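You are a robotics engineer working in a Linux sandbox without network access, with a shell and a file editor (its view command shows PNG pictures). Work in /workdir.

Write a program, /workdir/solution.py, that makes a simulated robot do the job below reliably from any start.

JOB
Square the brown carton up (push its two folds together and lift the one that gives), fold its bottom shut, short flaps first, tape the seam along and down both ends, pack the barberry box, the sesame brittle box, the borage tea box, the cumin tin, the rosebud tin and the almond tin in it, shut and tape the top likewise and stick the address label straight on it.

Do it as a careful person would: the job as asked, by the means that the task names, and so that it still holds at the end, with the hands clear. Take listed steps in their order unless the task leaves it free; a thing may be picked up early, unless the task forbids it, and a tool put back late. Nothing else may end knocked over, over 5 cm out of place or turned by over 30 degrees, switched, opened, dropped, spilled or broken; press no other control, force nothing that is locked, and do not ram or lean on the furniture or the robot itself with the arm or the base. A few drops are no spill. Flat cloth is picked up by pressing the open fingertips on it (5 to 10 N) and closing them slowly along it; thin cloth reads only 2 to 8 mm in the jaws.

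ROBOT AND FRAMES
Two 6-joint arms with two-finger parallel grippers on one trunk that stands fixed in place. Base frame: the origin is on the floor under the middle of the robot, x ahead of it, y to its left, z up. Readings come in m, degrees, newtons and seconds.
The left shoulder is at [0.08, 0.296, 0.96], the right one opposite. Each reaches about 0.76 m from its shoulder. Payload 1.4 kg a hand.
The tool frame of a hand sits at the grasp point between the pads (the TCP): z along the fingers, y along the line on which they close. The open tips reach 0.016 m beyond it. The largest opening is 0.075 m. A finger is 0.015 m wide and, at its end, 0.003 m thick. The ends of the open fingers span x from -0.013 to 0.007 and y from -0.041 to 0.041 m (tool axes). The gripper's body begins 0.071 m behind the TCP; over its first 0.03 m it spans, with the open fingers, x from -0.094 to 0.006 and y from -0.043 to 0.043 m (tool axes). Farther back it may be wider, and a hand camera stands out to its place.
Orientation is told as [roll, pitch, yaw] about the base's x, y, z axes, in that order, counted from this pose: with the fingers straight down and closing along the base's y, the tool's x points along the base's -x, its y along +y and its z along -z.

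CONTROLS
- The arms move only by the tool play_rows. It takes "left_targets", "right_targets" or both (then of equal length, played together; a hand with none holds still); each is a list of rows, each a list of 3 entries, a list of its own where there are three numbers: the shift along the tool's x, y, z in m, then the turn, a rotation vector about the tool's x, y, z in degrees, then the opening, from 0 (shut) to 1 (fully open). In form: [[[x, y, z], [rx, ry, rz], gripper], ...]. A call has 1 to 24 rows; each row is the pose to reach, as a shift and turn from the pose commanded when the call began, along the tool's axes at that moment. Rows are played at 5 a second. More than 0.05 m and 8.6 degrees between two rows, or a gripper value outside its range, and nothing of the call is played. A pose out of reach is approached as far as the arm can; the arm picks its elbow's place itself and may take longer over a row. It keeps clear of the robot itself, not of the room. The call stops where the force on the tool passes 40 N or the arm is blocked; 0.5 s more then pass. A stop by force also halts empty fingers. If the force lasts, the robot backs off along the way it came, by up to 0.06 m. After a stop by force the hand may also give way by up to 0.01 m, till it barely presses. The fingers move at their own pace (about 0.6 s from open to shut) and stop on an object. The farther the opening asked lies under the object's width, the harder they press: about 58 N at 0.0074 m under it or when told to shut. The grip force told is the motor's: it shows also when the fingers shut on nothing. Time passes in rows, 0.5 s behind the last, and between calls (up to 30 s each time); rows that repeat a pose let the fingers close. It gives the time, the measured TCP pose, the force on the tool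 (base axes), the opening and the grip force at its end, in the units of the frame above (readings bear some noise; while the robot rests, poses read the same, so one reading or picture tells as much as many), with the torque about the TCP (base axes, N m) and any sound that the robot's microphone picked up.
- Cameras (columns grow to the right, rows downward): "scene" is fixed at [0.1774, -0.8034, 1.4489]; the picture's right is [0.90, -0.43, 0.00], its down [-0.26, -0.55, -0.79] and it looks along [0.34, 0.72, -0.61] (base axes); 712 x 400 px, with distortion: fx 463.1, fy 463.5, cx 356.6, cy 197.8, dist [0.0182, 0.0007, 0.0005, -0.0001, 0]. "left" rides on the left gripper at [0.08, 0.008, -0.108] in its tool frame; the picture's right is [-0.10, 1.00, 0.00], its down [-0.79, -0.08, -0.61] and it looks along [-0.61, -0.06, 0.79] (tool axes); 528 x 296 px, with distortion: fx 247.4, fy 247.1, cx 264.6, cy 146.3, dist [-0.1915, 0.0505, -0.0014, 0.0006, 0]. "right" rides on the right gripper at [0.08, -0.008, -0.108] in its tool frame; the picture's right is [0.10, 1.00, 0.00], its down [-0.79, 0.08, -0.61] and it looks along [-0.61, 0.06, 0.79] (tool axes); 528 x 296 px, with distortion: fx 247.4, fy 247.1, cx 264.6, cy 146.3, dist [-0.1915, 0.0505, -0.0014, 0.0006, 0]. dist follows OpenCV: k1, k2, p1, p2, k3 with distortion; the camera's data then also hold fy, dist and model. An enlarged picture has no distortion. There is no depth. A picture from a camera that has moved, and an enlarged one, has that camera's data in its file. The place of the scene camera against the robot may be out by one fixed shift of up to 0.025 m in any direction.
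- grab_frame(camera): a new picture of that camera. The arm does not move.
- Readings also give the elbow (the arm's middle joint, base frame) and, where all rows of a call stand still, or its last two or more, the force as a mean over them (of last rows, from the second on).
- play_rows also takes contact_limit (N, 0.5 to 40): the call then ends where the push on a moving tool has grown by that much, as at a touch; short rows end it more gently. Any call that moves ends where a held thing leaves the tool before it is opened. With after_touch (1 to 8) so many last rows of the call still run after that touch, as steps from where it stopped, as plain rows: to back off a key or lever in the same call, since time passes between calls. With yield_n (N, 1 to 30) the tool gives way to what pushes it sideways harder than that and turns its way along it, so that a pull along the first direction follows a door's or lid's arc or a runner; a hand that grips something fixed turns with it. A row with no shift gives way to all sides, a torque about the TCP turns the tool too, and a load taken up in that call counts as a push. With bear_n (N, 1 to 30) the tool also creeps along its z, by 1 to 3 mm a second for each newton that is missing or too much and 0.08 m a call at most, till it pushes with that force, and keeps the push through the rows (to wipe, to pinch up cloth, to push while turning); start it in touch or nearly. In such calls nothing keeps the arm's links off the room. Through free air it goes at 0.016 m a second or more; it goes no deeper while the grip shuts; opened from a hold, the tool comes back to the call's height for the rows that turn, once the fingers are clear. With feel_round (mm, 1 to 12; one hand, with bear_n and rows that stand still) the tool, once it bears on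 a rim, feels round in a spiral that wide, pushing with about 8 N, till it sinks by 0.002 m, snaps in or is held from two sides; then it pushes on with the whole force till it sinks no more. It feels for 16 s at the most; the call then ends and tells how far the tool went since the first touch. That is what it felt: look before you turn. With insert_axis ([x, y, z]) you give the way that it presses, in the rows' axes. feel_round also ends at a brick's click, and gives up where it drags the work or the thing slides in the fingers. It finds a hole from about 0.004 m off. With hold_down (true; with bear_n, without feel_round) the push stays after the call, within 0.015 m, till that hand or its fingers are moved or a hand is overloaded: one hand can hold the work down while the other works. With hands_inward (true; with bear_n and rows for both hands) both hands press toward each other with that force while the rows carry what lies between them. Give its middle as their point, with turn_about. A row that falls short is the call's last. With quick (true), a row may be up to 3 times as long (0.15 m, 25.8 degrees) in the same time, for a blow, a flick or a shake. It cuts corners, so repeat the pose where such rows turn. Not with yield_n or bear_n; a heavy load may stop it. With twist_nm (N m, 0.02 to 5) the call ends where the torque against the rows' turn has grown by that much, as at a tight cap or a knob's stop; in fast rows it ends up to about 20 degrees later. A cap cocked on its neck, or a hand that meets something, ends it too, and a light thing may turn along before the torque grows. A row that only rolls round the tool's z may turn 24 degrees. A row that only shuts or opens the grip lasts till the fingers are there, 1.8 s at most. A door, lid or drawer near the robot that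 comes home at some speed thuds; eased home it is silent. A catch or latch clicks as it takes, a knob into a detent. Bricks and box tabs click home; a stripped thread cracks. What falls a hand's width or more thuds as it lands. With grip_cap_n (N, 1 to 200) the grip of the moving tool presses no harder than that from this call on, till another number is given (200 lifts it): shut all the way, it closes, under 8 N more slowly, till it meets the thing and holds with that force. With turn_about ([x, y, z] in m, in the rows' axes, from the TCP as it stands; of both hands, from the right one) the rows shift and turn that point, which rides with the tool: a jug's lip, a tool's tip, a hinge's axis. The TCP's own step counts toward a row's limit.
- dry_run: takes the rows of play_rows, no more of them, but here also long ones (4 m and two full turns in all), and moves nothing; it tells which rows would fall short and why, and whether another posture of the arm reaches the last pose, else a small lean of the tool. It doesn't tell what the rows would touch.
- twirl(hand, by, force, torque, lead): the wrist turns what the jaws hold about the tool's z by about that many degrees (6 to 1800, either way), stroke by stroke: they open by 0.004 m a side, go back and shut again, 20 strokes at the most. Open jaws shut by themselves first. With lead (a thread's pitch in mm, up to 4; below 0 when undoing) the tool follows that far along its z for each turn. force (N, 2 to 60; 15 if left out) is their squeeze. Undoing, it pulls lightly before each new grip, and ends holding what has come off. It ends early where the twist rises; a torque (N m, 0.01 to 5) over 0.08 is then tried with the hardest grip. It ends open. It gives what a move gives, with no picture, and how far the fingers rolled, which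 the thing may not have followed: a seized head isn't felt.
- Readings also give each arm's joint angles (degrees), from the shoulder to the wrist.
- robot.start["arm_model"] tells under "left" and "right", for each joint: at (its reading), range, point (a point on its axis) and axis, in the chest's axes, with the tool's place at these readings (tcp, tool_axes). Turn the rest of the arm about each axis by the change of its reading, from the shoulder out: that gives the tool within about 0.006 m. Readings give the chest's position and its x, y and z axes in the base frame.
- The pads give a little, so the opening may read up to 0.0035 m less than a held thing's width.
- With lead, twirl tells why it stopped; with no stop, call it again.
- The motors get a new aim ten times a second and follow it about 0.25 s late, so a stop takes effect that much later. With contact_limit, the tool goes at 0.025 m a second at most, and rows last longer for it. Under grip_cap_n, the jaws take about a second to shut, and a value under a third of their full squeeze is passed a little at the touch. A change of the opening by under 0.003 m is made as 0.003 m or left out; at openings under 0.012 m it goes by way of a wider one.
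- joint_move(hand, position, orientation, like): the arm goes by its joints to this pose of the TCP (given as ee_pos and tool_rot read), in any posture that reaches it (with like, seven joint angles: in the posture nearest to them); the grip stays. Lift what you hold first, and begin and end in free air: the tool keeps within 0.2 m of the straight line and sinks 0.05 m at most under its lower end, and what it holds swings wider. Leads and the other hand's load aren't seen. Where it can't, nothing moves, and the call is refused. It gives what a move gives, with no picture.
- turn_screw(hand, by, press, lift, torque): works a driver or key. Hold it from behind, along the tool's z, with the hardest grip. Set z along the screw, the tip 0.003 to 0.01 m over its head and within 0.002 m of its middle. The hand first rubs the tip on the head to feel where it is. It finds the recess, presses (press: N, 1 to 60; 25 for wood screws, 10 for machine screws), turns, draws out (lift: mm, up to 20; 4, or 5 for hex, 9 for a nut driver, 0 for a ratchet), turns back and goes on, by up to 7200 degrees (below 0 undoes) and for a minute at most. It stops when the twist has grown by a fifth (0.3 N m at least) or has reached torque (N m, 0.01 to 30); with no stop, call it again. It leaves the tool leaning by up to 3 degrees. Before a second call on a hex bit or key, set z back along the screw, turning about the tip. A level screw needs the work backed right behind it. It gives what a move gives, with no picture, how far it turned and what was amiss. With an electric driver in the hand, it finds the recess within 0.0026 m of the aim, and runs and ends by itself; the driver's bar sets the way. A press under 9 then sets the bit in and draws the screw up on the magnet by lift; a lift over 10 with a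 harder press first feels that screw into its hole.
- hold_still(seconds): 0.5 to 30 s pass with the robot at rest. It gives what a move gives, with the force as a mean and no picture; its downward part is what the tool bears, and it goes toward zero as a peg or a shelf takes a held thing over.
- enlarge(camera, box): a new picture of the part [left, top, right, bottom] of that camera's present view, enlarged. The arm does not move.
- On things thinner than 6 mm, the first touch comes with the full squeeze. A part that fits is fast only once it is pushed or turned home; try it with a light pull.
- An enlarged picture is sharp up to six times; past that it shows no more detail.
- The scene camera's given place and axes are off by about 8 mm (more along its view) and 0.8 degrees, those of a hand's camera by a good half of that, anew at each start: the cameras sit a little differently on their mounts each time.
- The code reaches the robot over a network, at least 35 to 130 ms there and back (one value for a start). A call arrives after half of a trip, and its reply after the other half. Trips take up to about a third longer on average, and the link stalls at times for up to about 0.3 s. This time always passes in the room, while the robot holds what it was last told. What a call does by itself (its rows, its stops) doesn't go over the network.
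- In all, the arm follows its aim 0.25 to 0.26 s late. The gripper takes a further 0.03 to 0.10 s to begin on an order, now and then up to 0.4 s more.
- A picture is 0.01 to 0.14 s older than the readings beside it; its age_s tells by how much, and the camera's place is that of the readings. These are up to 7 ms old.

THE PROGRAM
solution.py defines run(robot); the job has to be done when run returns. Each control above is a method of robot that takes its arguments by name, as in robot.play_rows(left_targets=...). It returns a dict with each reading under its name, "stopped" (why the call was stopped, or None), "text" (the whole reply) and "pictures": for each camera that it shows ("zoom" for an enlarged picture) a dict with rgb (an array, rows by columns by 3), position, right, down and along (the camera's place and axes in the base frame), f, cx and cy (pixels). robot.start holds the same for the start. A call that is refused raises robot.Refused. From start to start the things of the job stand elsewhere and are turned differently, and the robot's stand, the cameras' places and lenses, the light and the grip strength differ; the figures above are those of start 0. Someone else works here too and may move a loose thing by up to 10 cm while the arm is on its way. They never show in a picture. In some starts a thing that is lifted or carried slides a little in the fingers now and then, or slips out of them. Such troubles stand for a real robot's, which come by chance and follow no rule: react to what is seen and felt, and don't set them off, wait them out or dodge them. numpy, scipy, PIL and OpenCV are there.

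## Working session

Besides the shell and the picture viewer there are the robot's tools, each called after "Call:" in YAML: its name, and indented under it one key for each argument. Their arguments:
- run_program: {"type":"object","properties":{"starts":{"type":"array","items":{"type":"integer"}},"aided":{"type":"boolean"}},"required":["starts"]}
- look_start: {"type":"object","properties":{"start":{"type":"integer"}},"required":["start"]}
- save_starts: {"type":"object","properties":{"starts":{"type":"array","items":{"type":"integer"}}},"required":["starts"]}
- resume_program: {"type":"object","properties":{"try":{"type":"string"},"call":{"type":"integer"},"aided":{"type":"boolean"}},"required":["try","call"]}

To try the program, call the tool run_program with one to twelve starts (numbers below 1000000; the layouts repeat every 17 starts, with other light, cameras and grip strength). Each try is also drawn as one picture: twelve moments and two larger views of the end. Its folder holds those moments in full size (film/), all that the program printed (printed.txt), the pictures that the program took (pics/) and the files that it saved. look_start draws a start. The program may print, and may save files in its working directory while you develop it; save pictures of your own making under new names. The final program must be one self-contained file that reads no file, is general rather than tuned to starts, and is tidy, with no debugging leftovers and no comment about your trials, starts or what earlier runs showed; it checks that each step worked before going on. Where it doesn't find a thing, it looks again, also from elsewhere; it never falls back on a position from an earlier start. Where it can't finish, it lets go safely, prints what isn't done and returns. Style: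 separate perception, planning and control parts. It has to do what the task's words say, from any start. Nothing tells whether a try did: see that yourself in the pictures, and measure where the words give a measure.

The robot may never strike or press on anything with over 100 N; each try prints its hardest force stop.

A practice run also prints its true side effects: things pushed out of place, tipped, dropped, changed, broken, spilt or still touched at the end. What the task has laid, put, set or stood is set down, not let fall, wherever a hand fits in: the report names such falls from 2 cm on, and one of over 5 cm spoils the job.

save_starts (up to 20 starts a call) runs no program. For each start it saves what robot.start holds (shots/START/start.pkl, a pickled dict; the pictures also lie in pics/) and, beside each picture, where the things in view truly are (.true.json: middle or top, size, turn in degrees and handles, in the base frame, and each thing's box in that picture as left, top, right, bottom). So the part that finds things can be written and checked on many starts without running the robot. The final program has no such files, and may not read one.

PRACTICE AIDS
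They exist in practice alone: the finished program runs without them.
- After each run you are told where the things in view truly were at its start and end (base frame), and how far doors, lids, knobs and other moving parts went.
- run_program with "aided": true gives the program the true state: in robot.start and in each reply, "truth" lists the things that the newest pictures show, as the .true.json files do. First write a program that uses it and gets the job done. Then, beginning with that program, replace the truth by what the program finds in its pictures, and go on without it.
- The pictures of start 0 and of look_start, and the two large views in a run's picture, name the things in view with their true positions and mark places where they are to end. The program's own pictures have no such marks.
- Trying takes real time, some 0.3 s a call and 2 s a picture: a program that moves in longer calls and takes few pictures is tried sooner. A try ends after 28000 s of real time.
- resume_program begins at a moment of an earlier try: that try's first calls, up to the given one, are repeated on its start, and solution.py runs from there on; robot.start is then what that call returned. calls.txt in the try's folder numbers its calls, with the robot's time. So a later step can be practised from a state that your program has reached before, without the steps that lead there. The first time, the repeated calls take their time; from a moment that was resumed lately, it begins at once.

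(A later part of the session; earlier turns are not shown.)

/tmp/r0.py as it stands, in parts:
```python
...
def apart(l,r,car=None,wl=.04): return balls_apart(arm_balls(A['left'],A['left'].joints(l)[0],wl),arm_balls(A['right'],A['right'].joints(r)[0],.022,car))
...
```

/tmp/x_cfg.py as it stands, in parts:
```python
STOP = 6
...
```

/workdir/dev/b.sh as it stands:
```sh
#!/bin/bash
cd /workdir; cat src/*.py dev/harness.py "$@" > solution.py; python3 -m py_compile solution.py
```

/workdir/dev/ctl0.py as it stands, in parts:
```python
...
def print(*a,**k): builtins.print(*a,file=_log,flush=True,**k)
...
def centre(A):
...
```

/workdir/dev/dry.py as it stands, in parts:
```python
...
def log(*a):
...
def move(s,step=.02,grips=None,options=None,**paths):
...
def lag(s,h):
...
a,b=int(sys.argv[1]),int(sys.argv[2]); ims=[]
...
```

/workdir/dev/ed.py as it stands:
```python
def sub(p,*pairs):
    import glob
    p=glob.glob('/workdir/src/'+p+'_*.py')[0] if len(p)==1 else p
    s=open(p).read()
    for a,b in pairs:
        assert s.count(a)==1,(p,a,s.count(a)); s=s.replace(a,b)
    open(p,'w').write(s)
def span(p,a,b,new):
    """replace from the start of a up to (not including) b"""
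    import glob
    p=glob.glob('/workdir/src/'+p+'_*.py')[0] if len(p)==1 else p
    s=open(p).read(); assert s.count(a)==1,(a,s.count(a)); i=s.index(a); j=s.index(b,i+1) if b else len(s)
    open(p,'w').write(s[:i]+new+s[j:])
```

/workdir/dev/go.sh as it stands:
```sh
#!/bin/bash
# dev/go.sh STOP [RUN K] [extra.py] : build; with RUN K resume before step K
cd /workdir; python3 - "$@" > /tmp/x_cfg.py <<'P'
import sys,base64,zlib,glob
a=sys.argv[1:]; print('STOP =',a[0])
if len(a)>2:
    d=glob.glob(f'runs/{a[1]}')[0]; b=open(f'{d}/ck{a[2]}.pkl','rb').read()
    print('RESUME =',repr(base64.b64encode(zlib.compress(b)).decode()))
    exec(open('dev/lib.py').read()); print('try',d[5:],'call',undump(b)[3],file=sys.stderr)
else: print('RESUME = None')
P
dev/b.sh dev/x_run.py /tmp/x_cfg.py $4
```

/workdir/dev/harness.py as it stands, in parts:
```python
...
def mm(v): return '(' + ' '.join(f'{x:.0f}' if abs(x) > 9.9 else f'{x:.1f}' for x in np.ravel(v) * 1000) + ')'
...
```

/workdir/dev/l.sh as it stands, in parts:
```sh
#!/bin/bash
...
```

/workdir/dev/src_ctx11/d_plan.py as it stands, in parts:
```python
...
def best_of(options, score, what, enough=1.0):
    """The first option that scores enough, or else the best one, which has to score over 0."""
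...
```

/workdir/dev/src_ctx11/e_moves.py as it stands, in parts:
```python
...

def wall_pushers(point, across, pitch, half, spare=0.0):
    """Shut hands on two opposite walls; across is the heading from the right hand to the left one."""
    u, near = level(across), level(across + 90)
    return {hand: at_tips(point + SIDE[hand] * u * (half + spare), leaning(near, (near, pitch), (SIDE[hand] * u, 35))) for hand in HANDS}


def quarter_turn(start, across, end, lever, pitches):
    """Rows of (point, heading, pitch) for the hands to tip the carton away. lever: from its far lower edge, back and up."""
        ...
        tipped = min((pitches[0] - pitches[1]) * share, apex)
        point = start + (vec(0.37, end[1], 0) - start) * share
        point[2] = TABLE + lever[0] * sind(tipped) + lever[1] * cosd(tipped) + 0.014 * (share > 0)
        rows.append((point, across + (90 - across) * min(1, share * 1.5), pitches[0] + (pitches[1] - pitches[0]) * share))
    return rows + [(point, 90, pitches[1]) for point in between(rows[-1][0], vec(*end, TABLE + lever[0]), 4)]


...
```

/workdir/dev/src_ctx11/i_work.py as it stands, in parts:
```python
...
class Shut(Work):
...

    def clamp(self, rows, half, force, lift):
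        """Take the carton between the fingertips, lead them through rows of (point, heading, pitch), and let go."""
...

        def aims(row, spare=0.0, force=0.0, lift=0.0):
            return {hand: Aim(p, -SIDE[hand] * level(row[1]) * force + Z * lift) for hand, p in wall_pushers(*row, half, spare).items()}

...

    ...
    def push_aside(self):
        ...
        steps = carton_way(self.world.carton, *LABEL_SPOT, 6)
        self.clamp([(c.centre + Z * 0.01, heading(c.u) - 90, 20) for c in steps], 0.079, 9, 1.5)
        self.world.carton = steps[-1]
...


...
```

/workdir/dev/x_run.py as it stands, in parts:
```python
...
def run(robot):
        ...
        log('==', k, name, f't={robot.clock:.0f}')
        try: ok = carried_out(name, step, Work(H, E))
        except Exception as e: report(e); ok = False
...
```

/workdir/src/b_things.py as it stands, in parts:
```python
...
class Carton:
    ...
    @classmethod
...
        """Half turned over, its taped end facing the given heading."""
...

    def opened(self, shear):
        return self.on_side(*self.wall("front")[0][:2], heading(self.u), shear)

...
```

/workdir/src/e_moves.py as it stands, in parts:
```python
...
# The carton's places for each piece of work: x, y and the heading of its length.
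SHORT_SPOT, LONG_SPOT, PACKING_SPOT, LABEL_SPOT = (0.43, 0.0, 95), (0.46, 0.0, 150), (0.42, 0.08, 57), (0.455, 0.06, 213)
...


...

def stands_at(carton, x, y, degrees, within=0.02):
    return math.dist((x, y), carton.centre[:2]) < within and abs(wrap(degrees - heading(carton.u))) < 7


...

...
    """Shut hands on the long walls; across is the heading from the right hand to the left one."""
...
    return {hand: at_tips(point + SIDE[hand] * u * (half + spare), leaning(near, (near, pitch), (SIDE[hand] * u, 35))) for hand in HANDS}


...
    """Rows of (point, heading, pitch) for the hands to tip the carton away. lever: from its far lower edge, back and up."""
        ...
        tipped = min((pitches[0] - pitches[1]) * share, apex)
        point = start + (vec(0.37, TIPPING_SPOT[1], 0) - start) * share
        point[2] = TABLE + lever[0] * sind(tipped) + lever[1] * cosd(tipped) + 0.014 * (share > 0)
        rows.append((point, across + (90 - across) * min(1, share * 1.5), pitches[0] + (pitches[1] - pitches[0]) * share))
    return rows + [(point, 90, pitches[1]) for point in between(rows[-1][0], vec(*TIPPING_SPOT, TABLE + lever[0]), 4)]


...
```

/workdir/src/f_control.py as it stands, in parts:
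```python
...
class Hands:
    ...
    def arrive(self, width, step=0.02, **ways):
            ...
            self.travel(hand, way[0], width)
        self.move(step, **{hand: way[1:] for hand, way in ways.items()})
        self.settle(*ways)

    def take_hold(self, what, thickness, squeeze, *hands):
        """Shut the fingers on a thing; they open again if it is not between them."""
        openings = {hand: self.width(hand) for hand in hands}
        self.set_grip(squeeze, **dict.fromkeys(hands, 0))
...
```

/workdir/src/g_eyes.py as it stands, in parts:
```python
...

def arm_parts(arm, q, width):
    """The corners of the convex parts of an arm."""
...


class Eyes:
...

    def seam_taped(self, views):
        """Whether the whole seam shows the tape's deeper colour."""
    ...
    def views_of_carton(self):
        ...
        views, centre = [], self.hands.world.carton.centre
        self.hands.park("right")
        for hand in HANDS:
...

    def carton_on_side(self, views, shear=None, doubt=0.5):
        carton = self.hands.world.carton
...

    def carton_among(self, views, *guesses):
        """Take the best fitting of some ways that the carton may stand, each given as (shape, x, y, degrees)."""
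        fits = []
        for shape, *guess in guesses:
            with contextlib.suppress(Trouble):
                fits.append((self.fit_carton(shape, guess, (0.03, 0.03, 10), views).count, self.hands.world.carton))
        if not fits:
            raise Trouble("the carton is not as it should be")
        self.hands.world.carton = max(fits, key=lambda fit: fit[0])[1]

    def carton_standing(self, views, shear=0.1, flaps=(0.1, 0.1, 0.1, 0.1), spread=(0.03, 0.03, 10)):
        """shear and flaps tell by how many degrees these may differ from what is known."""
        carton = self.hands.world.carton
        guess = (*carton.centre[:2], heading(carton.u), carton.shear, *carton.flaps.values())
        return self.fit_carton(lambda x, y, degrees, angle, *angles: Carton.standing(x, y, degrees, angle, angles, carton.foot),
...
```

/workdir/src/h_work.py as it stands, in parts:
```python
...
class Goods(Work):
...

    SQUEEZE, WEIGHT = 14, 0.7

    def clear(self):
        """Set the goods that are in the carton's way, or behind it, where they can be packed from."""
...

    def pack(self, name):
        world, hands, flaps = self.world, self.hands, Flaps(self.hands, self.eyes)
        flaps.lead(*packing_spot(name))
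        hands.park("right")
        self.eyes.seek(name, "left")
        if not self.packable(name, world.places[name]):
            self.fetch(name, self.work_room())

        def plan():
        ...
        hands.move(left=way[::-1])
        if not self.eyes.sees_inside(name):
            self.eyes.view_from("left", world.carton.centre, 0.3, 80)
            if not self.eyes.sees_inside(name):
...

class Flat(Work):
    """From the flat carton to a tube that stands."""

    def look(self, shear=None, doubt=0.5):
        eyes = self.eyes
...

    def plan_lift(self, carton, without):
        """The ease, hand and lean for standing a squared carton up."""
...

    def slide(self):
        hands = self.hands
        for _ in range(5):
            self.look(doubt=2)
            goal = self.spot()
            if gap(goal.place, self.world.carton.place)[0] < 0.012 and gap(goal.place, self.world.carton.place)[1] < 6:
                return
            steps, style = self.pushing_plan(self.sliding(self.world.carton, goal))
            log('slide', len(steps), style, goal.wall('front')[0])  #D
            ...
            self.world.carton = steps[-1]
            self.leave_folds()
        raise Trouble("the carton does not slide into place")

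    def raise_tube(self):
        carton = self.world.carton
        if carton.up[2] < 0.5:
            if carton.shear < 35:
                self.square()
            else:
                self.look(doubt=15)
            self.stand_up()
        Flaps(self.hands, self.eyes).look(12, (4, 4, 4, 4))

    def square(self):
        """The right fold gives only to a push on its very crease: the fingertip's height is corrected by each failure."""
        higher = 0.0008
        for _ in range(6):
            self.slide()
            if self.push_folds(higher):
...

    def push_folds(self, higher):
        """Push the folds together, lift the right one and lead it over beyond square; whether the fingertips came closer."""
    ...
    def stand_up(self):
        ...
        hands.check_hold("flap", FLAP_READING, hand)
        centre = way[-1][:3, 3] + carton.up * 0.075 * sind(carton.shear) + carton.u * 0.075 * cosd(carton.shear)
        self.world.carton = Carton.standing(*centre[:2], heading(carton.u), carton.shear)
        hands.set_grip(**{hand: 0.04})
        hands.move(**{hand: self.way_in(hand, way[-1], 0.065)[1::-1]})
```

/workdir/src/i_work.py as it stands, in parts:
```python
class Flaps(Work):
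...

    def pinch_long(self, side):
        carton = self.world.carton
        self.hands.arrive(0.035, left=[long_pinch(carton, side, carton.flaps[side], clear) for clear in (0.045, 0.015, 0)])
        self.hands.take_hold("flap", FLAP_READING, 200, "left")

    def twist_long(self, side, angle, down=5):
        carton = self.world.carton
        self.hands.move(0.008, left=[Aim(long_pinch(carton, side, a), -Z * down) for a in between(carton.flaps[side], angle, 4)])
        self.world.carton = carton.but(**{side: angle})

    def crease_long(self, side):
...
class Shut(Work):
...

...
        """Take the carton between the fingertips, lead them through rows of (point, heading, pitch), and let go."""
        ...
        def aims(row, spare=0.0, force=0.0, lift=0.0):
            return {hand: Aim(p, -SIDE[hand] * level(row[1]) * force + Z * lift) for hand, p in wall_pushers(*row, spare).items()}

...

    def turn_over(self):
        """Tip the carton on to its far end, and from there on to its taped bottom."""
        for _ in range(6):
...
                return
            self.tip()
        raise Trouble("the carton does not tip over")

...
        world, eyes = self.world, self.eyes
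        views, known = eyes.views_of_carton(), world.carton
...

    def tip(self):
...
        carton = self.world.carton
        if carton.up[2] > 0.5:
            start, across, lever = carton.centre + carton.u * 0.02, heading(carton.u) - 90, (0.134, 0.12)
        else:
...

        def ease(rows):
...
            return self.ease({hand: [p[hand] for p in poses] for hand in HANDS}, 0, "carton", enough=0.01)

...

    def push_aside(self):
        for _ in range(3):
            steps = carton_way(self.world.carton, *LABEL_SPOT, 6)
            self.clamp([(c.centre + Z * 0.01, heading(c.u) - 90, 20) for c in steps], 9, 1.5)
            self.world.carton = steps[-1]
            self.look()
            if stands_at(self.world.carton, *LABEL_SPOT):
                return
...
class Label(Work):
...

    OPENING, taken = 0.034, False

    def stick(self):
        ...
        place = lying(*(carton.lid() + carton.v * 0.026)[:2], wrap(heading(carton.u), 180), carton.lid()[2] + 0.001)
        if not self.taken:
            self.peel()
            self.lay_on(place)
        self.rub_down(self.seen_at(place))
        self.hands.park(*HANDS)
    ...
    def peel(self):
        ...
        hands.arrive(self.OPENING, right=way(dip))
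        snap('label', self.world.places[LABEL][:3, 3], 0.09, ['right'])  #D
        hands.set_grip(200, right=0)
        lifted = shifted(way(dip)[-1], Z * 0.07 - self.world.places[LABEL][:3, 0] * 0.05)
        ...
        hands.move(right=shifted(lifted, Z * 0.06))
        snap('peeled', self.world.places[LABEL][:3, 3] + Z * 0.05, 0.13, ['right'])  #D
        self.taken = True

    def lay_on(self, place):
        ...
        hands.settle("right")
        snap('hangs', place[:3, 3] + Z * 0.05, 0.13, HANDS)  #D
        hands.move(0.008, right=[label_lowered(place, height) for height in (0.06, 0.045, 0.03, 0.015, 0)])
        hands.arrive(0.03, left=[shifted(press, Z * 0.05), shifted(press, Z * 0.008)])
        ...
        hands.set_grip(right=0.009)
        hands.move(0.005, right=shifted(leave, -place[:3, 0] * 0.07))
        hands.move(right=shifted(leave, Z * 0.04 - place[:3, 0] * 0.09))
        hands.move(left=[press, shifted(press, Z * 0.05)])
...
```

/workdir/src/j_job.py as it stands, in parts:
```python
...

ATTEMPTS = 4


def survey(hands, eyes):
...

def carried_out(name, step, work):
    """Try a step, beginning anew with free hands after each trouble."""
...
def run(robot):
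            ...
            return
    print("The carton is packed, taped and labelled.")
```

View /workdir/view/a.png

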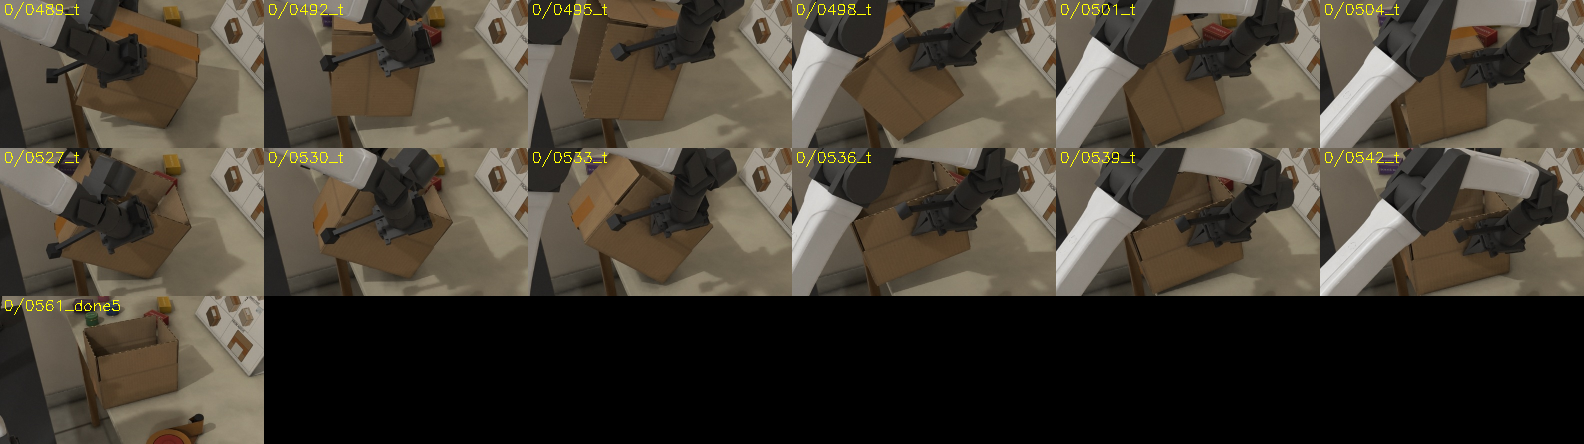

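```bash
cd /workdir && python3 - <<'P'
exec(open('dev/ed.py').read())
span('b','    def on_end(cls','    def opened','''    def on_end(cls, x, y, degrees, shear):
        """Half turned over, its taped end facing the given heading."""
        away, left = level(degrees), level(degrees + 90)
        axes = turn(away, 90 - shear) @ np.column_stack([left, Z, away])
        return cls(pose((x, y, TABLE + cls.LENGTH / 2 + cls.CARD), axes), shear, (90,) * 4)

''')
span('i','    def turn_over(self):','    def push_aside','''    def turn_over(self):
        """Tip the carton on to its far end, and from there on to its taped bottom."""
        for _ in range(6):
            self.look_turned()
            if self.world.carton.foot:
                return
            self.tip()
        raise Trouble("the carton does not tip over")

    def look_turned(self):
        """Upside down and upright, the carton has the same outline; the tape tells them apart."""
        world, eyes = self.world, self.eyes
        views, known = eyes.views_of_carton(), world.carton
        on_end, inverted = functools.partial(Carton.on_end, shear=known.shear), functools.partial(Carton.standing, shear=known.shear, flaps=(90,) * 4)
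        guesses = [(inverted, *known.centre[:2], heading(known.u))] if known.up[2] > 0.5 else [(on_end, *known.centre[:2], heading(known.up))]
        eyes.carton_among(views, *guesses, (on_end, *TIPPING_SPOT, 0), (inverted, *TIPPING_SPOT, 180))
        if world.carton.up[2] > 0.5 and not eyes.seam_taped(views):
            world.carton = Carton.standing(*world.carton.centre[:2], heading(world.carton.u), 180 - known.shear, foot=90)
            eyes.carton_standing(views, 3, (5, 5, 5, 5))

    def tip(self):
        """Held a little behind its centre of mass, the carton swings a quarter turn away as it is lifted."""
        carton = self.world.carton
        if carton.up[2] > 0.5:
            start, across, lever = carton.centre + carton.u * 0.02, heading(carton.u) - 90, (0.134, 0.12)
        else:
            start, across, lever = carton.centre - carton.up * 0.026, heading(carton.up) + 90, (0.078, 0.114)

        def ease(rows):
            poses = [wall_pushers(*rows[0], spare) for spare in (0.035, 0)]
            return self.ease({hand: [p[hand] for p in poses] for hand in HANDS}, 0, "carton", enough=0.01)

        ways = [quarter_turn(start, across, lever, (pitch, -18)) for pitch in range(55, 20, -5)]
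        self.clamp(best_of(ways, ease, "tipping the carton", 0.05), 7, 1)
        self.world.carton = Carton.on_end(*TIPPING_SPOT, 0, carton.shear)

''')
sub('i',('def clamp(self, rows, half, force, lift):','def clamp(self, rows, force, lift):'),('wall_pushers(*row, half, spare)','wall_pushers(*row, spare)'),('for c in steps], 0.079, 9, 1.5)','for c in steps], 9, 1.5)'))
sub('e',('def wall_pushers(point, across, pitch, half, spare=0.0):\n    """Shut hands on two opposite walls;','def wall_pushers(point, across, pitch, spare=0.0):\n    """Shut hands on the long walls;'),
 ('    u, near = level(across), level(across + 90)\n','    u, near, half = level(across), level(across + 90), Carton.WIDTH / 2 + Carton.CARD\n'),
 ('def quarter_turn(start, across, end, lever, pitches):','def quarter_turn(start, across, lever, pitches):'),
 ('vec(0.37, end[1], 0)','vec(0.37, TIPPING_SPOT[1], 0)'),('vec(*end, TABLE + lever[0])','vec(*TIPPING_SPOT, TABLE + lever[0])'),
 ('(0.42, 0.08, 57), (0.455, 0.06, 213)\n','(0.42, 0.08, 57), (0.455, 0.06, 213)\nTIPPING_SPOT = 0.42, 0.0\n'))
P
cat > /tmp/a.py <<'P'
exec(open('dev/lib.py').read())
c=Carton.on_end(.42,0,0,87); print(c.w, c.up, c.u)
P
python3 /tmp/a.py; dev/go.sh 6 088_start0 5; for s in 1 3 7; do awk '/== 13/{p=1} /== 14/{p=0} p' runs/088_start$s/log.txt | grep FIT | cut -c1-120; done; grep -h -B1 -A12 "FAIL" runs/088_start1/log.txt | head -8 | cut -c1-220
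```

```text
[ 0.  1. -0.] [1. 0. 0.] [ 0.     -0.0523  0.9986]
[902] FIT (452 60) [-154.1   90.    90.    90.    90.    90. ] moved (-2.7 -0.2) n521 s0.86 err (-5.1 -5.4 0.5) -0.1d
[922] FIT (455 59) [-152.3   90.    90.    90.    90.    90. ] moved (0.3 -1.0) n551 s0.85 err (-5.0 -6.2 0.5) -0.3d
[901] FIT (457 62) [-156.8   90.1   90.    90.    90.    90. ] moved (1.8 1.7) n581 s0.91 err (-6.9 1.0 0.5) 0.2d
[921] FIT (457 61) [-154.5   90.    90.    90.    90.    90. ] moved (1.5 0.9) n554 s0.90 err (-7.3 0.4 0.5) 0.5d
[941] FIT (458 60) [-153.2   90.    90.    90.    90.    90. ] moved (2.9 0.4) n559 s0.90 err (-7.4 0.7 0.5) -0.2d
[912] FIT (456 60) [-157.1   90.1   90.    90.    90.    90. ] moved (1.4 -0.0) n595 s0.86 err (-4.6 7.1 0.5) 0.9d
[932] FIT (457 61) [-154.4   90.1   90.    90.    90.    90. ] moved (2.2 0.9) n585 s0.86 err (-4.4 7.5 0.5) 0.6d
[952] FIT (459 59) [-152.4   90.1   90.    90.    90.    90. ] moved (3.9 -0.5) n542 s0.84 err (-5.4 7.2 0.5) 0.6d
[277] fold right 35 (-1.5 2.0 -0.5) (5.4 -6.3 27)
[288] FAIL Trouble('the carton is not as it should be') close:2529>shut:2308>lead_by_long:2342>glance:2211>carton_standing:1799>fit_carton:2779>fit_carton:1777
[291] state C(467 1.0 937) y-31 t88 sh87 b:80,104,-0,-2 t:-1,-0,1,0
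[305] FIT (478 -7.6) [151.5  87.1  76.4  75.2  -0.7  -0.1] moved (18 -7.6) n484 s0.92 err (-4.1 -4.4 0.5) -0.5d
[316] FIT (462 0.6) [150.   87.   76.4  75.2  -0.7  -0.1] moved (1.7 0.6) n356 s0.86 err (-5.1 -5.0 -0.5) 0.0d
[327] creased back 76
[340] creased front 76
[344] FIT (462 2.3) [150.   87.   85.   85.   40.8  42. ] moved (-0.1 1.7) n417 s0.93 err (-5.3 -5.3 0.5) -0.0dtry 088_start0 call 478
```

Call:
resume_program:
  try: "088_start0"
  call: 478
  aided: true

```text
start 0: the program ran to its end; ended at 1041 s after 48 calls; force stops 0; side effects: none; picture: runs/090_start0/film.png
truly, at the start (base frame, m): brown carton middle [0.444, 0.068, 0.742], turned -88.0 degrees; barberry box middle [0.397, 0.281, 0.758], turned -3.0 degrees; brown carton inside top [0.399, 0.067, 0.818], turned -88.0 degrees; sesame brittle box middle [0.693, 0.408, 0.755], turned -106.0 degrees; borage tea box middle [0.676, 0.06, 0.76], turned 10.0 degrees; cumin tin middle [0.393, 0.407, 0.759], turned -2.0 degrees; rosebud tin middle [0.495, 0.242, 0.76], turned 177.0 degrees; almond tin middle [0.61, 0.235, 0.76], turned 11.0 degrees; address label middle [0.479, -0.459, 0.815], turned -127.0 degrees; brown carton back bottom flap middle [0.361, -0.085, 0.751], turned to 0.0 degrees (shut 90.0, open 0.0); brown carton right bottom flap middle [0.366, -0.12, 0.744], turned to -0.0 degrees (shut 90.0, open 0.0); brown carton front bottom flap middle [0.355, 0.065, 0.742], turned to 0.0 degrees (shut 90.0, open 0.0); brown carton left bottom flap middle [0.357, 0.1, 0.748], turned to 0.0 degrees (shut 90.0, open 0.0); brown carton back wall middle [0.45, -0.081, 0.751], turned to 178.0 degrees (shut 90.0, open 0.0); brown carton left wall middle [0.442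, 0.103, 0.748], turned to 2.0 degrees (shut 90.0, open 0.0); brown carton right wall middle [0.451, -0.117, 0.744], turned to 2.0 degrees (shut 90.0, open 0.0)
truly, at the end (base frame, m): brown carton middle [0.418, -0.073, 0.792], turned 180.0 degrees; barberry box middle [0.618, 0.308, 0.758], turned 116.0 degrees; sesame brittle box middle [0.693, 0.408, 0.755], turned -106.0 degrees; borage tea box middle [0.388, 0.523, 0.76], turned -28.0 degrees; cumin tin middle [0.393, 0.407, 0.759], turned -2.0 degrees; rosebud tin middle [0.486, 0.578, 0.76], turned -129.0 degrees; almond tin middle [0.488, 0.453, 0.76], turned 121.0 degrees; address label middle [0.479, -0.459, 0.815], turned -127.0 degrees
truly, parts that move: brown carton back bottom flap turns from 90 (shut) to 0 (open) degrees: 0 at the start, -9.2 to 90.3 on the way, 90.2 at the end; brown carton right bottom flap turns from 90 (shut) to 0 (open) degrees: -0 at the start, -0.4 to 148.4 on the way, 89.9 at the end; brown carton front bottom flap turns from 90 (shut) to 0 (open) degrees: 0 at the start, -1.4 to 90.3 on the way, 90.2 at the end; brown carton left bottom flap turns from 90 (shut) to 0 (open) degrees: 0 at the start, -0.8 to 145.9 on the way, 89.9 at the end; brown carton back wall turns from 90 (shut) to 0 (open) degrees: 178 at the start, 68.1 to 178 on the way, 92.6 at the end; brown carton left wall turns from 90 (shut) to 0 (open) degrees: 2 at the start, 2 to 111.9 on the way, 87.4 at the end; brown carton right wall turns from 90 (shut) to 0 (open) degrees: 2 at the start, 2 to 111.9 on the way, 87.4 at the end; brown carton left top flap turns from 90 (shut) to 0 (open) degrees: 0 at the start, -1.4 to 0.2 on the way, -1.1 at the end
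```

```bash
cd /workdir && N=40 C=250 dev/l.sh; grep -h -B3 "FAIL" runs/088_start1/log.txt | cut -c1-130; ls runs/088_start1/ov_0[34]* | tr '\n' ' '
```

```text
[480] == 5 turn the carton over t=908
[487] FIT (461 -3.6) [149.6] moved (-0.0 -0.1) n473 s0.93 err (-3.4 -5.3 0.5) -0.4d
[487] FIT (461 -3.6) [149.8] moved (41 -3.6) n467 s0.92 err (-3.1 -5.5 0.5) -0.2d
[487] seam [[-1.0, -1.0, -1.0, 0.6, 0.6, 0.6, 0.6, 0.6, 0.6, 0.6, 0.6], [-1.0, 0.8, 0.7, 0.8, 0.7, 0.7, 0.7, 0.7, 0.7, 0.7, 0.7], [0.7, 0.7, 0.7, 0.7, 0.7, 0.7, 0.7, 0.7, 0.7, 0.6, 0.6]]
[496] clamp ['(2.1 1.1 -8.8)', '(7.4 1.8 -0.4)']
[506] FIT (421 -2.2) [-3.1] moved (1.4 -2.2) n470 s0.88 err (-4.8 -5.1 0.9) -1.1d
[506] FIT (421 -2.2) [-3.1] moved (1.4 -2.2) n470 s0.88 err (-4.8 -5.1 0.9) -1.1d
[515] clamp ['(7.4 0.4 -6.1)', '(4.6 1.7 -5.9)']
[525] FIT (416 -1.5) [180.6] moved (-4.2 -1.5) n375 s0.68 err (-4.6 -5.5 75) 0.6d
[525] seam [[-1.0, -1.0, -1.0, -1.0, -1.0, 0.3, 0.2, 0.2, 0.1, 0.1, 0.2], [-1.0, -1.0, -1.0, -1.0, -0.0, 0.1, 0.1, 0.1, 0.1, 0.0, 0.2], [-0.0, 0.5, 0.1, 0.0, 0.0, 0.0, 0.0, 0.0, 0.0, 0.0, 0.2]]
[525] FIT (412 -1.9) [-180.8   92.2    1.3   -0.8    1.9    1.8] moved (-3.9 -0.4) n419 s0.90 err (-4.4 -5.8 0.5) -0.8d
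[526] done 5 C(418 3.0 748) y180 t90 sh87 b:90,90,90,90 t:-1,1,2,2
[275] fold right 105 (-3.9 6.3 4.0) (5.2 -7.7 27)
[276] fold right 135 (-2.3 9.3 -2.2) (5.3 -8.1 27)
[277] fold right 35 (-1.5 2.0 -0.5) (5.4 -6.3 27)
[288] FAIL Trouble('the carton is not as it should be') close:2529>shut:2308>lead_by_long:2342>glance:2211>carton_standing:1799>fi
runs/088_start1/ov_0305_carton.jpg runs/088_start1/ov_0316_carton.jpg runs/088_start1/ov_0344_carton.jpg runs/088_start1/ov_0364_carton.jpg runs/088_start1/ov_0366_tape.jpg runs/088_start1/ov_0368_tape.jpg runs/088_start1/ov_0370_tape.jpg runs/088_start1/ov_0445_carton.jpg runs/088_start1/ov_0473_carton.jpg runs/088_start1/ov_0490_carton.jpg runs/088_start1/ov_0492_sesa.jpg runs/088_start1/ov_0494_sesa.jpg runs/088_start1/ov_0496_sesa.jpg 
```

```bash
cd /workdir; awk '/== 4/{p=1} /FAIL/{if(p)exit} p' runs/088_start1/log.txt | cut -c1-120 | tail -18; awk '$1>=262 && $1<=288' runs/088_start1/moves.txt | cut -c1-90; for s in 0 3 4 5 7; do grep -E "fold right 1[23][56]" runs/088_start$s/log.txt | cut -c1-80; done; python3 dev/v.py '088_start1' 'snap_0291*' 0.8
```

```text
[234] == 4 shut and tape the bottom t=419
[241] FIT (419 9.8) [88.7 46.1  1.6  0.1  0.9  0.5] moved (0.0 0.0) n449 s0.93 err (-3.7 -4.9 0.5) -0.3d
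[253] FIT (434 0.8) [94.3 88.2  1.6  0.1  0.9  0.5] moved (3.6 0.8) n332 s0.87 err (-2.4 -1.7 -1.5) -0.7d
[253] shear 88.234 [0.434 0.001 0.866] 94.262
[257] FIT (433 -0.6) [93.7 89.   1.6  0.1  0.9  0.5] moved (-0.6 -1.4) n330 s0.90 err (-2.9 -2.2 -0.5) -1.3d
[257] shear 89.006 [ 0.433 -0.001  0.866] 93.653
[258] fold left 12 (3.1 -2.0 0.6) (-2.0 0.8 -2.6)
[259] fold left 18 (3.9 -1.4 0.4) (-2.3 -0.3 -2.4)
[260] fold left 75 (5.3 -0.2 7.6) (-2.2 -0.1 -2.3)
[261] fold left 105 (4.4 -7.4 9.9) (-3.1 2.2 -2.1)
[262] fold left 135 (4.8 -7.6 -0.1) (-3.6 4.1 -2.4)
[263] fold left 35 (-0.3 1.6 2.6) (-3.2 3.4 -2.2)
[272] fold right 12 (-2.5 5.1 -2.7) (5.5 -6.5 27)
[273] fold right 18 (-0.5 2.3 -3.3) (5.5 -6.6 27)
[274] fold right 75 (-1.6 0.3 0.1) (5.0 -6.6 26)
[275] fold right 105 (-3.9 6.3 4.0) (5.2 -7.7 27)
[276] fold right 135 (-2.3 9.3 -2.2) (5.3 -8.1 27)
[277] fold right 35 (-1.5 2.0 -0.5) (5.4 -6.3 27)
262 469 fold L6 z0.893 w41.2 g0 R6 z0.986 w3.0 g26 
263 474 fold L20 z0.973 w41.4 g0 R20 z0.987 w3.0 g25 
264 475 fold_short L4 z1.042 w41.4 g0 R4 z0.988 w3.0 g24 
265 480 travel L19 z1.019 w34.5 g0 
266 481 pinch_long L3 z1.001 w34.3 g0 
267 482 pinch_long L1 z0.999 w34.3 g0 
268 483 pinch_long L1 z0.964 w34.5 g0 
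269 483 pinch_long L1 z0.949 w34.5 g0 
270 484 pinch_long L1 z0.951 w2.5 g57 
271 486 pinch_long L3 z0.951 w2.5 g57 
272 487 fold L6 z0.950 w2.5 g57 R6 z0.986 w3.0 g24 
273 488 fold L2 z0.950 w2.5 g57 R2 z0.986 w19.3 g2 
274 491 fold L11 z0.950 w2.5 g57 R11 z0.955 w41.4 g0 
275 493 fold L6 z0.949 w2.5 g57 R6 z0.921 w41.2 g0 
276 495 fold L6 z0.949 w2.5 g57 R6 z0.901 w41.2 g0 
277 499 fold L20 z0.950 w2.5 g57 R20 z0.983 w41.4 g0 
278 501 fold_short L4 z0.951 w2.5 g57 R4 z1.052 w41.4 g0 
279 506 travel R21 z1.049 w41.4 g0 
280 509 lead_by_long L15 z0.953 w2.5 g57 
281 510 lead_by_long L2 z0.961 w2.5 g57 
282 511 lead_by_long L1 z0.970 w2.5 g57 
283 512 lead_by_long L1 z0.974 w2.5 g57 
284 516 travel R20 z1.082 w41.4 g0 
[337] fold right 135 (-2.2 11 0.5) (1.9 0.1 0.7)
[305] fold right 135 (-3.2 9.9 -1.9) (2.0 0.2 1.8)
[735] fold right 126 (3.2 5.0 3.3) (-0.7 -0.8 -0.3)
[308] fold right 135 (-2.6 11 -0.5) (2.0 -1.7 2.4)
[260] fold right 135 (-0.4 10 -1.5) (3.7 -1.4 6.0)
[340] fold right 135 (-2.0 12 0.3) (0.2 -0.1 0.9)
[752] fold right 126 (5.9 5.3 3.4) (-1.7 -0.1 -0.3)
1 pictures
```

View /workdir/view/a.png

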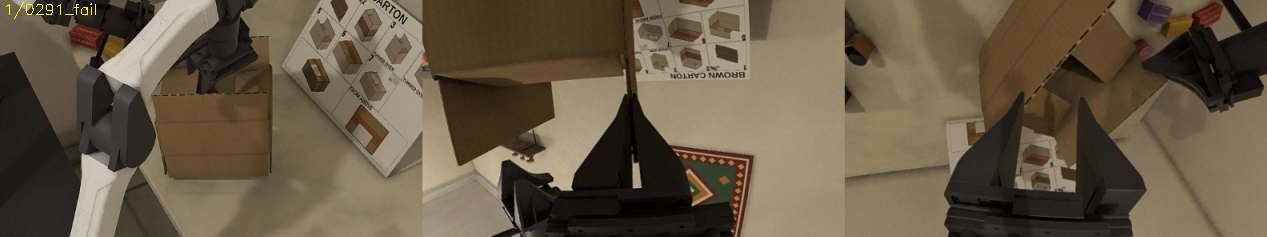

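```bash
cd /workdir && python3 - <<'P'
import cv2,glob,numpy as np
rows=[]
for s in '137':
    ims=[cv2.imread(glob.glob(f'runs/088_start{s}/snap_*_{t}.jpg')[0]) for t in ('label','peeled','hangs')]
    rows.append(np.hstack([ims[0][:,528:],ims[1],ims[2][:,1056:]]))
cv2.imwrite('view/a.png',cv2.resize(np.vstack(rows),None,fx=.65,fy=.65,interpolation=cv2.INTER_AREA))
P
cat dev/dry.py | head -70
```

```text
# offline kinematic rehearsal: python3 dev/dry.py FROM TO layouts...
exec(open('dev/lib.py').read())
import traceback
VERB=os.environ.get('V')
def log(*a):
    if VERB and a[0] in VERB.split(','): print('   ',*a)
WARN=[]
def caller():
    f=[x for x in traceback.extract_stack() if 'work.py' in x.filename or 'job.py' in x.filename]
    return '>'.join(f'{x.name}:{x.lineno}' for x in f[-2:])
def play(s,rows,grips=None,**o):
    s.grip.update(grips or {}); s.calls+=1
    for h in rows:
        s.ordered[h]=rows[h][-1]; arm=s.arms[h]; q=arm.reading(s.aims[h].pose,s.loads(h,s.aims[h])); s.angles[h]=q; s.sense[h]*=0
        s.reply[h+'_grip_width']=s.held[h] and s.reply[h+'_grip_width'] or s.grip[h]*.075
Hands.play=play
_order=Hands.order
def order(s,h,aim):
    try: return _order(s,h,aim)
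    except Trouble as e: raise Trouble(f'{e} q={np.round(s.arms[h].joints(aim.pose)[0])} m={s.arms[h].joints(aim.pose)[1]:.0f} p={np.round(aim.pose[:3,3],2)} from {np.round(s.joints(h))}')
Hands.order=order
_move=Hands.move
def move(s,step=.02,grips=None,options=None,**paths):
    P={h:[s.aims[h].pose]+[(a.pose if isinstance(a,Aim) else a) for a in (w if isinstance(w,list) else [w])] for h,w in paths.items()}
    n=max(map(len,P.values())); P={h:w+w[-1:]*(n-len(w)) for h,w in P.items()}; O=Obstacles(s.world.solids('carton')[1:]); res={}
    for k in range(n-1):
      for t in(.5,1):
        B={h:s.balls(h) for h in HANDS}
        for h in P:
            q,m=s.arms[h].joints(blend(P[h][k],P[h][k+1],t)); B[h]=arm_balls(s.arms[h],q,s.width(h),s.held[h] and s.held[h].balls)
            O=Obstacles(s.world.solids('carton',*[n for n,p in s.world.places.items() if n!=LABEL and gap(p,s.aims[h].pose)[0]<(.3 if n==GUN and 'put' in caller()+'put'*('pick' in caller()) else .11 if 'put' in caller() or 'pick' in caller() else 0)]+[LABEL]*('stick' in caller()))[1:])
            for key,v,lim in(('reach',m,2),('body',BODY_OBSTACLES.distance(B[h][:-LINK_BALLS])*1e3,5),('things',O.distance(B[h])*1e3,4)):
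                if v<lim: res[h[0]+key]=min(res.get(h[0]+key,99),round(v))
        d=balls_apart(*B.values())*1e3
        if d<10: res['arms']=min(res.get('arms',99),round(d))
    if res: WARN.append((caller(),res))
    _move(s,step,grips,options,**paths)
Hands.move=move
Hands.wait=Hands.settle=lambda s,*a,**k:None
def hold(s,what,t,sq,*hs):
    for h in hs: s.reply[h+'_grip_width']=t; s.grip[h]=0
Hands.take_hold=hold; Hands.check_hold=lambda *a:None
Eyes.view=Eyes.scene_at=lambda *a,**k:None; Eyes.spot=lambda *a:True; Eyes.fit_carton=lambda *a:type('F',(),{'count':1})
Eyes.follow_gun=lambda s:None; Eyes.sees_inside=Eyes.seam_taped=Hands.heard=lambda *a:True; Label.seen_at=lambda s,p:(s.eyes.view_from('right',p[:3,3],.3,70),p)[1]
_lag=Hands.lag
def lag(s,h):
    st=traceback.extract_stack()
    if st[-2].name=='push':
        a=s.aims[h]; return -a.force*.000125
    return _lag(s,h)
Hands.lag=lag
a,b=int(sys.argv[1]),int(sys.argv[2]); ims=[]
for n in map(int,sys.argv[3:] or range(17)):
    H,E=load(f'dev/w{n}.pkl' if a==1 else f'/tmp/dry{n}_{a}.pkl')[:2]; W=H.world; H.calls=0; out=[]; T=time.time()
    if a==1: W.packed=[]; W.gun_home=W.places[GUN]
    for k,(name,step) in list(enumerate(steps_of(H,E)))[a:b]:
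        WARN.clear(); t=time.time()
        try: step()
        except Trouble as e: out.append(f'  FAIL {k} {name}: {e} @'+'>'.join(f'{x.name}:{x.lineno}' for x in traceback.extract_tb(e.__traceback__)[1:])); break
        finally:
            d={}
            for c,r in WARN:
                for key,v in r.items(): d[c,key]=min(v,d.get((c,key),99))
            if d: out.append(f'  {k}: '+'; '.join(f'{c} {key} {v}' for (c,key),v in d.items()))
            if time.time()-t>15: out.append(f'  {k} took {time.time()-t:.0f}')
        dump((H,E),f'/tmp/dry{n}_{k+1}.pkl')
    print(n,f'{time.time()-T:.0f}s calls',H.calls,*out,sep='\n' if 0 else ' ',flush=True); ims.append(topmap(W,text=str(n),k=230))
sheet(ims,4)
```

View /workdir/view/a.png

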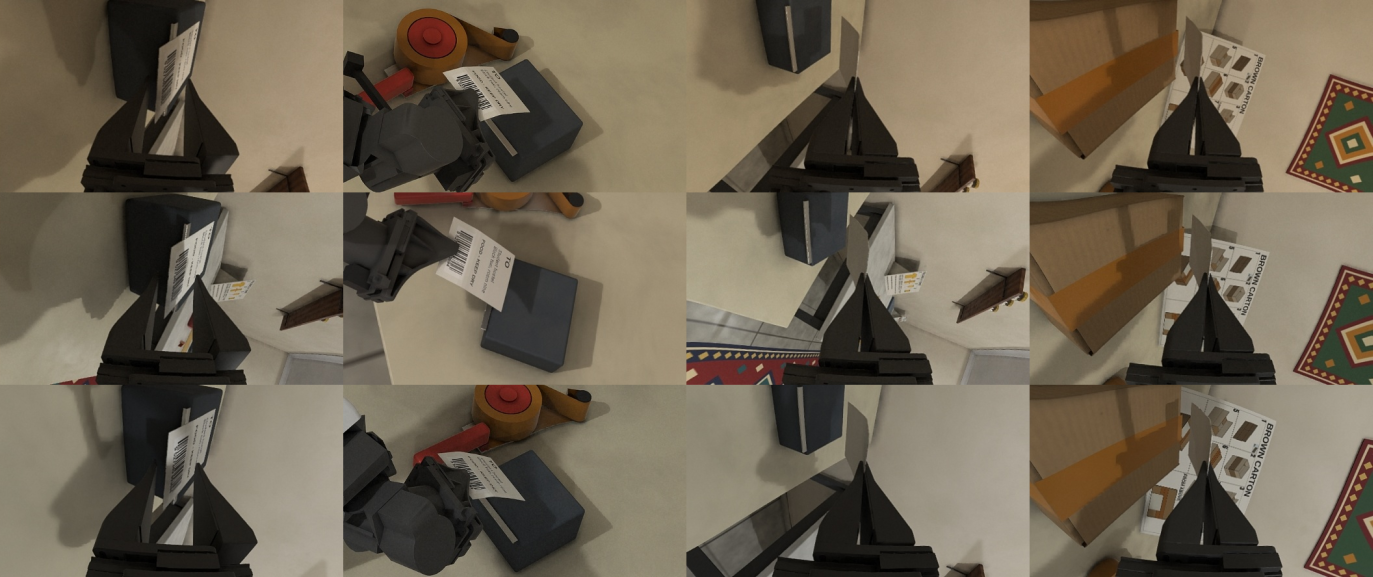

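```bash
cd /workdir && python3 - <<'P'
exec(open('dev/ed.py').read())
# blocked arrival
sub('f',('''        self.move(step, **{hand: way[1:] for hand, way in ways.items()})
        self.settle(*ways)
''','''        self.move(step, **{hand: way[1:] for hand, way in ways.items()})
        log('arrive', *[mm(self.lag(hand)) for hand in ways]) if max(np.linalg.norm(self.lag(hand)) for hand in ways) > 0.009 else 0  #D
        if any(np.linalg.norm(self.lag(hand)) > 0.018 for hand in ways):
            raise Trouble("a hand has met something on its way")
        self.settle(*ways)
'''))
# looking
span('g','    def carton_on_side(self','    def carton_standing','''    def carton_among(self, views, *guesses):
        """Take the best fitting of some ways that the carton may be, each given as (shape, values, spread)."""
        world, fits = self.hands.world, []
        for guess in guesses:
            with contextlib.suppress(Trouble):
                fit = self.fit_carton(*guess, views)
                fits.append((fit.count, world.carton))
                if fit.good(0.85):
                    return
        if not fits:
            raise Trouble("the carton is not as it should be")
        world.carton = max(fits, key=lambda fit: fit[0])[1]

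''')
sub('g',('''    def seam_taped(self''','''    def sees_label_on_feeder(self):
        points = apply(self.hands.world.places[LABEL], [(x, y, 0) for x in (0.01, 0.025, 0.04) for y in (-0.02, 0, 0.02)])
        return self.view("right").shows(points, "white")[1].sum() > 4

    def seam_taped(self'''))
span('i','        guesses = [(inverted, *known','        if world.carton.up[2] > 0.5 and not','''        last = (inverted, (*known.centre[:2], heading(known.u))) if known.up[2] > 0.5 else (on_end, (*known.centre[:2], heading(known.up)))
        eyes.carton_among(views, *[(*guess, CARTON_DOUBT) for guess in (last, (inverted, (*TIPPING_SPOT, 180)), (on_end, (*TIPPING_SPOT, 0)))])
''')
sub('g',('spread=(0.03, 0.03, 10)):\n        """shear','spread=CARTON_DOUBT):\n        """shear'),
 ('def arm_parts(arm, q, width):','CARTON_DOUBT = 0.03, 0.03, 10\n\n\ndef arm_parts(arm, q, width):'))
span('h','    def look(self, shear=None','    def plan_lift','''    lying = None

    def look(self):
        """See whether the carton lies flat, lies opened, or stands."""
        world = self.world
        known = self.lying = world.carton if world.carton.up[2] < 0.5 else self.lying
        front, stood = (*known.wall("front")[0][:2], heading(known.u)), stood_up(known)
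        guesses = [(Carton.on_side, (*front, shear), (*CARTON_DOUBT, 2 if shear < 10 else 15)) for shear in (known.shear, 2, 22, 50)]
        standing = [(Carton.standing, (*stood.centre[:2], heading(stood.u), 48), (*CARTON_DOUBT, 12))] * bool(known.shear > 35)
        self.eyes.carton_among(self.eyes.views_of_carton(), *(guesses + standing if known is world.carton else standing + guesses))

''')
span('h','    def slide(self):','            steps, style = self.pushing_plan','''    def slide(self):
        hands = self.hands
        for _ in range(5):
            goal = self.spot()
            if gap(goal.place, self.world.carton.place)[0] < 0.012 and gap(goal.place, self.world.carton.place)[1] < 6:
                return
''')
sub('h',('''            self.leave_folds()
        raise Trouble("the carton does not slide''','''            self.leave_folds()
            self.look()
        raise Trouble("the carton does not slide'''))
span('h','    def raise_tube(self):','    def push_folds','''    def raise_tube(self):
        """The right fold gives only to a push on its very crease: the fingertip's height is corrected by each failure."""
        higher = 0.0008
        for _ in range(9):
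            self.look()
            if self.world.carton.up[2] > 0.5:
                return
            if self.world.carton.shear > 35:
                self.stand_up()
            else:
                self.slide()
                higher += -0.0015 if self.push_folds(higher) else 0.0012
        raise Trouble("the carton does not open")

''')
span('h','        centre = way[-1][:3, 3] + carton.up','        hands.set_grip(**{hand: 0.04})','        self.world.carton = stood_up(carton)\n')
sub('e',('''# Flaps

SPAN''','''def stood_up(carton):
    """Where a carton on its side comes to stand."""
    held = standing_up(carton, "right", 30)[-1][:3, 3]
    centre = held + (carton.up * sind(carton.shear) + carton.u * cosd(carton.shear)) * Carton.WIDTH / 2
    return Carton.standing(*centre[:2], heading(carton.u), carton.shear)


# Flaps

SPAN'''),
 ('def stands_at(carton, x, y, degrees, within=0.02):','def stands_at(carton, x, y, degrees, within=0.02, skew=7):'),('heading(carton.u))) < 7','heading(carton.u))) < skew'))
# long flap pinch with a glance
span('i','    def pinch_long(self, side):','    def twist_long','''    def pinch_long(self, side):
        def way():
            return [long_pinch(self.world.carton, side, self.world.carton.flaps[side], clear) for clear in (0.045, 0.015, 0)]

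        self.hands.travel("left", way()[0], 0.035)
        self.glance(flaps=(3, 3, 4, 4))
        self.hands.arrive(0.035, left=way())
        self.hands.take_hold("flap", FLAP_READING, 200, "left")

''')
sub('i',('''            if stands_at(self.world.carton, *LABEL_SPOT):''','''            if stands_at(self.world.carton, *LABEL_SPOT, skew=12):'''),
 ('    OPENING, taken = 0.034, False\n','    OPENING, peeled, laid = 0.034, False, False\n'),
 ('''        if not self.taken:
            self.peel()
            self.lay_on(place)
''','''        if not self.peeled:
            self.peel()
        if not self.laid:
            self.lay_on(place)
'''),
 ('''        snap('label', self.world.places[LABEL][:3, 3], 0.09, ['right'])  #D\n''',''),
 ('''        snap('peeled', self.world.places[LABEL][:3, 3] + Z * 0.05, 0.13, ['right'])  #D
        self.taken = True
''','''        if self.eyes.sees_label_on_feeder():
            raise Trouble("the label is still on its feeder")
        self.peeled = True
'''),
 ('''        snap('hangs', place[:3, 3] + Z * 0.05, 0.13, HANDS)  #D\n''',''),
 ('''        hands.move(0.005, right=shifted(leave, -place[:3, 0] * 0.07))
''','''        self.laid = True
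        hands.move(0.005, right=shifted(leave, -place[:3, 0] * 0.07))
'''))
# packing: a good that slipped into the carton is packed
span('h','''    def pack(self, name):''','''        hands.park("right")''','''    def pack(self, name):
        world, hands, flaps = self.world, self.hands, Flaps(self.hands, self.eyes)
        if name == self.on_its_way and self.inside(name):
            world.places.pop(name, None)
            return
        self.on_its_way = name
        flaps.lead(*packing_spot(name))
''')
span('h','''        if not self.eyes.sees_inside(name):
            self.eyes.view_from''','''

class Flat''','''        if not (self.eyes.sees_inside(name) or self.inside(name)):
            raise Trouble(f"the {name} is not to be seen in the carton")

    def inside(self, name):
        self.eyes.view_from("left", self.world.carton.centre, 0.3, 80)
        return self.eyes.sees_inside(name)
''')
sub('h',('    SQUEEZE, WEIGHT = 14, 0.7\n','    SQUEEZE, WEIGHT = 14, 0.7\n    on_its_way = None\n'))
span('j','def carried_out(','''    print("The carton is packed''','''def carried_out(name, step, flaps):
    """Try a step; after each trouble, free the hands and look at the carton before beginning anew."""
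    for _ in range(ATTEMPTS):
        try:
            step()
            return True
        except (Trouble, ArithmeticError, LookupError, ValueError) as trouble:
            print(f"Trying to {name}: {trouble}.")
            report(trouble)  #D
            flaps.let_go()
            if flaps.world.carton and flaps.world.carton.foot:
                with contextlib.suppress(Trouble):
                    flaps.look_at_flaps()
    return False


def run(robot):
    hands = Hands(robot, World())
    eyes = Eyes(hands)
    steps, flaps = steps_of(hands, eyes), Flaps(hands, eyes)
    for number, (name, step) in enumerate(steps):
        if not carried_out(name, step, flaps):
            undone = [name for name, _ in steps[number:]]
            for name, step in steps[number + 1:]:
                if name in TIDYING and hands.world.gun_home is not None and carried_out(name, step, flaps):
                    undone.remove(name)
            print("Not done: " + "; ".join(undone) + ".")
            return
''')
sub('j',('ATTEMPTS = 4\n','ATTEMPTS = 4\nTIDYING = "put the tape gun back", "take the hands clear"\n'))
sub('dev/x_run.py',('carried_out(name, step, Work(H, E))','carried_out(name, step, Flaps(H, E))'))
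sub('dev/dry.py',("Eyes.fit_carton=lambda *a:type('F',(),{'count':1})","Eyes.fit_carton=lambda *a:type('F',(),{'count':1,'good':lambda *a:True}); Eyes.sees_label_on_feeder=lambda s:False"),
 ("_lag=Hands.lag","""_tip=Shut.tip
def tip(s):
    second=s.world.carton.up[2]<.5; _tip(s)
    if second: s.world.carton=Carton.standing(.413,0,180,foot=90)
Shut.tip=tip
LABEL_SPOT=(.458,.06,float(os.environ.get('LS',213)))
_lag=Hands.lag"""))
P
grep -n "carton_on_side\|\.look(" src/*.py | cut -c1-120; (LS=201 python3 dev/dry.py 1 17 0 5 > /tmp/d1.txt 2>&1 &  python3 dev/dry.py 1 17 6 9 > /tmp/d2.txt 2>&1; wait); cat /tmp/d1.txt /tmp/d2.txt | cut -c1-700
```

```text
src/h_work.py:337:            self.look()
src/h_work.py:344:            self.look()
src/i_work.py:45:            self.look(3 * (not world.carton.foot) + 0.1, (3, 3, 3, 3))
src/i_work.py:329:        Flaps(self.hands, self.eyes).look()
src/i_work.py:394:            self.look()
0 75s calls 520   3 took 30   4: close:333>tape:311 arms 9   12: close:333>tape:311 arms 9
5 60s calls 502   3 took 24   4: close:333>tape:311 arms 9   12: close:333>tape:311 arms 9
6 56s calls 511   4: close:333>tape:311 arms 9   12: close:333>tape:311 arms 9
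9 55s calls 502   3 took 19   4: close:333>tape:311 arms 9   5: tip:386>clamp:351 rreach 1   12: close:333>tape:311 arms 9
```

```bash
cd /workdir && rm -rf dev/src_ctx12; cp -r src dev/src_ctx12; cat > dev/sum.py <<'P'
# python3 dev/sum.py RUNPREFIX : short digest of each start
import glob,re,sys
for d in sorted(glob.glob(f'runs/{sys.argv[1]}*'),key=lambda d:int(d.split('start')[1])):
    L=open(d+'/log.txt').read().splitlines(); last=[l for l in L if '== ' in l][-1]
    print(d[5:],last, '| tips',sum('clamp [' in l for l in L),'pushes',sum('push 0 5' in l for l in L),'leads',sum('] lead' in l for l in L),'fetch',sum('] fetch' in l for l in L))
    n=0
    for l in L:
        if '== ' in l: k=l.split()[2]
        if re.search('FAIL|STOP|GAVE',l):
            n+=1
            if n<=int(sys.argv[2] if len(sys.argv)>2 else 4): print('    ',k,re.sub(r"Trouble|the commanded pose.*?one|stopped in |a move ended early",'',l)[:190])
P
dev/go.sh 99
```

```text
(no output)
```

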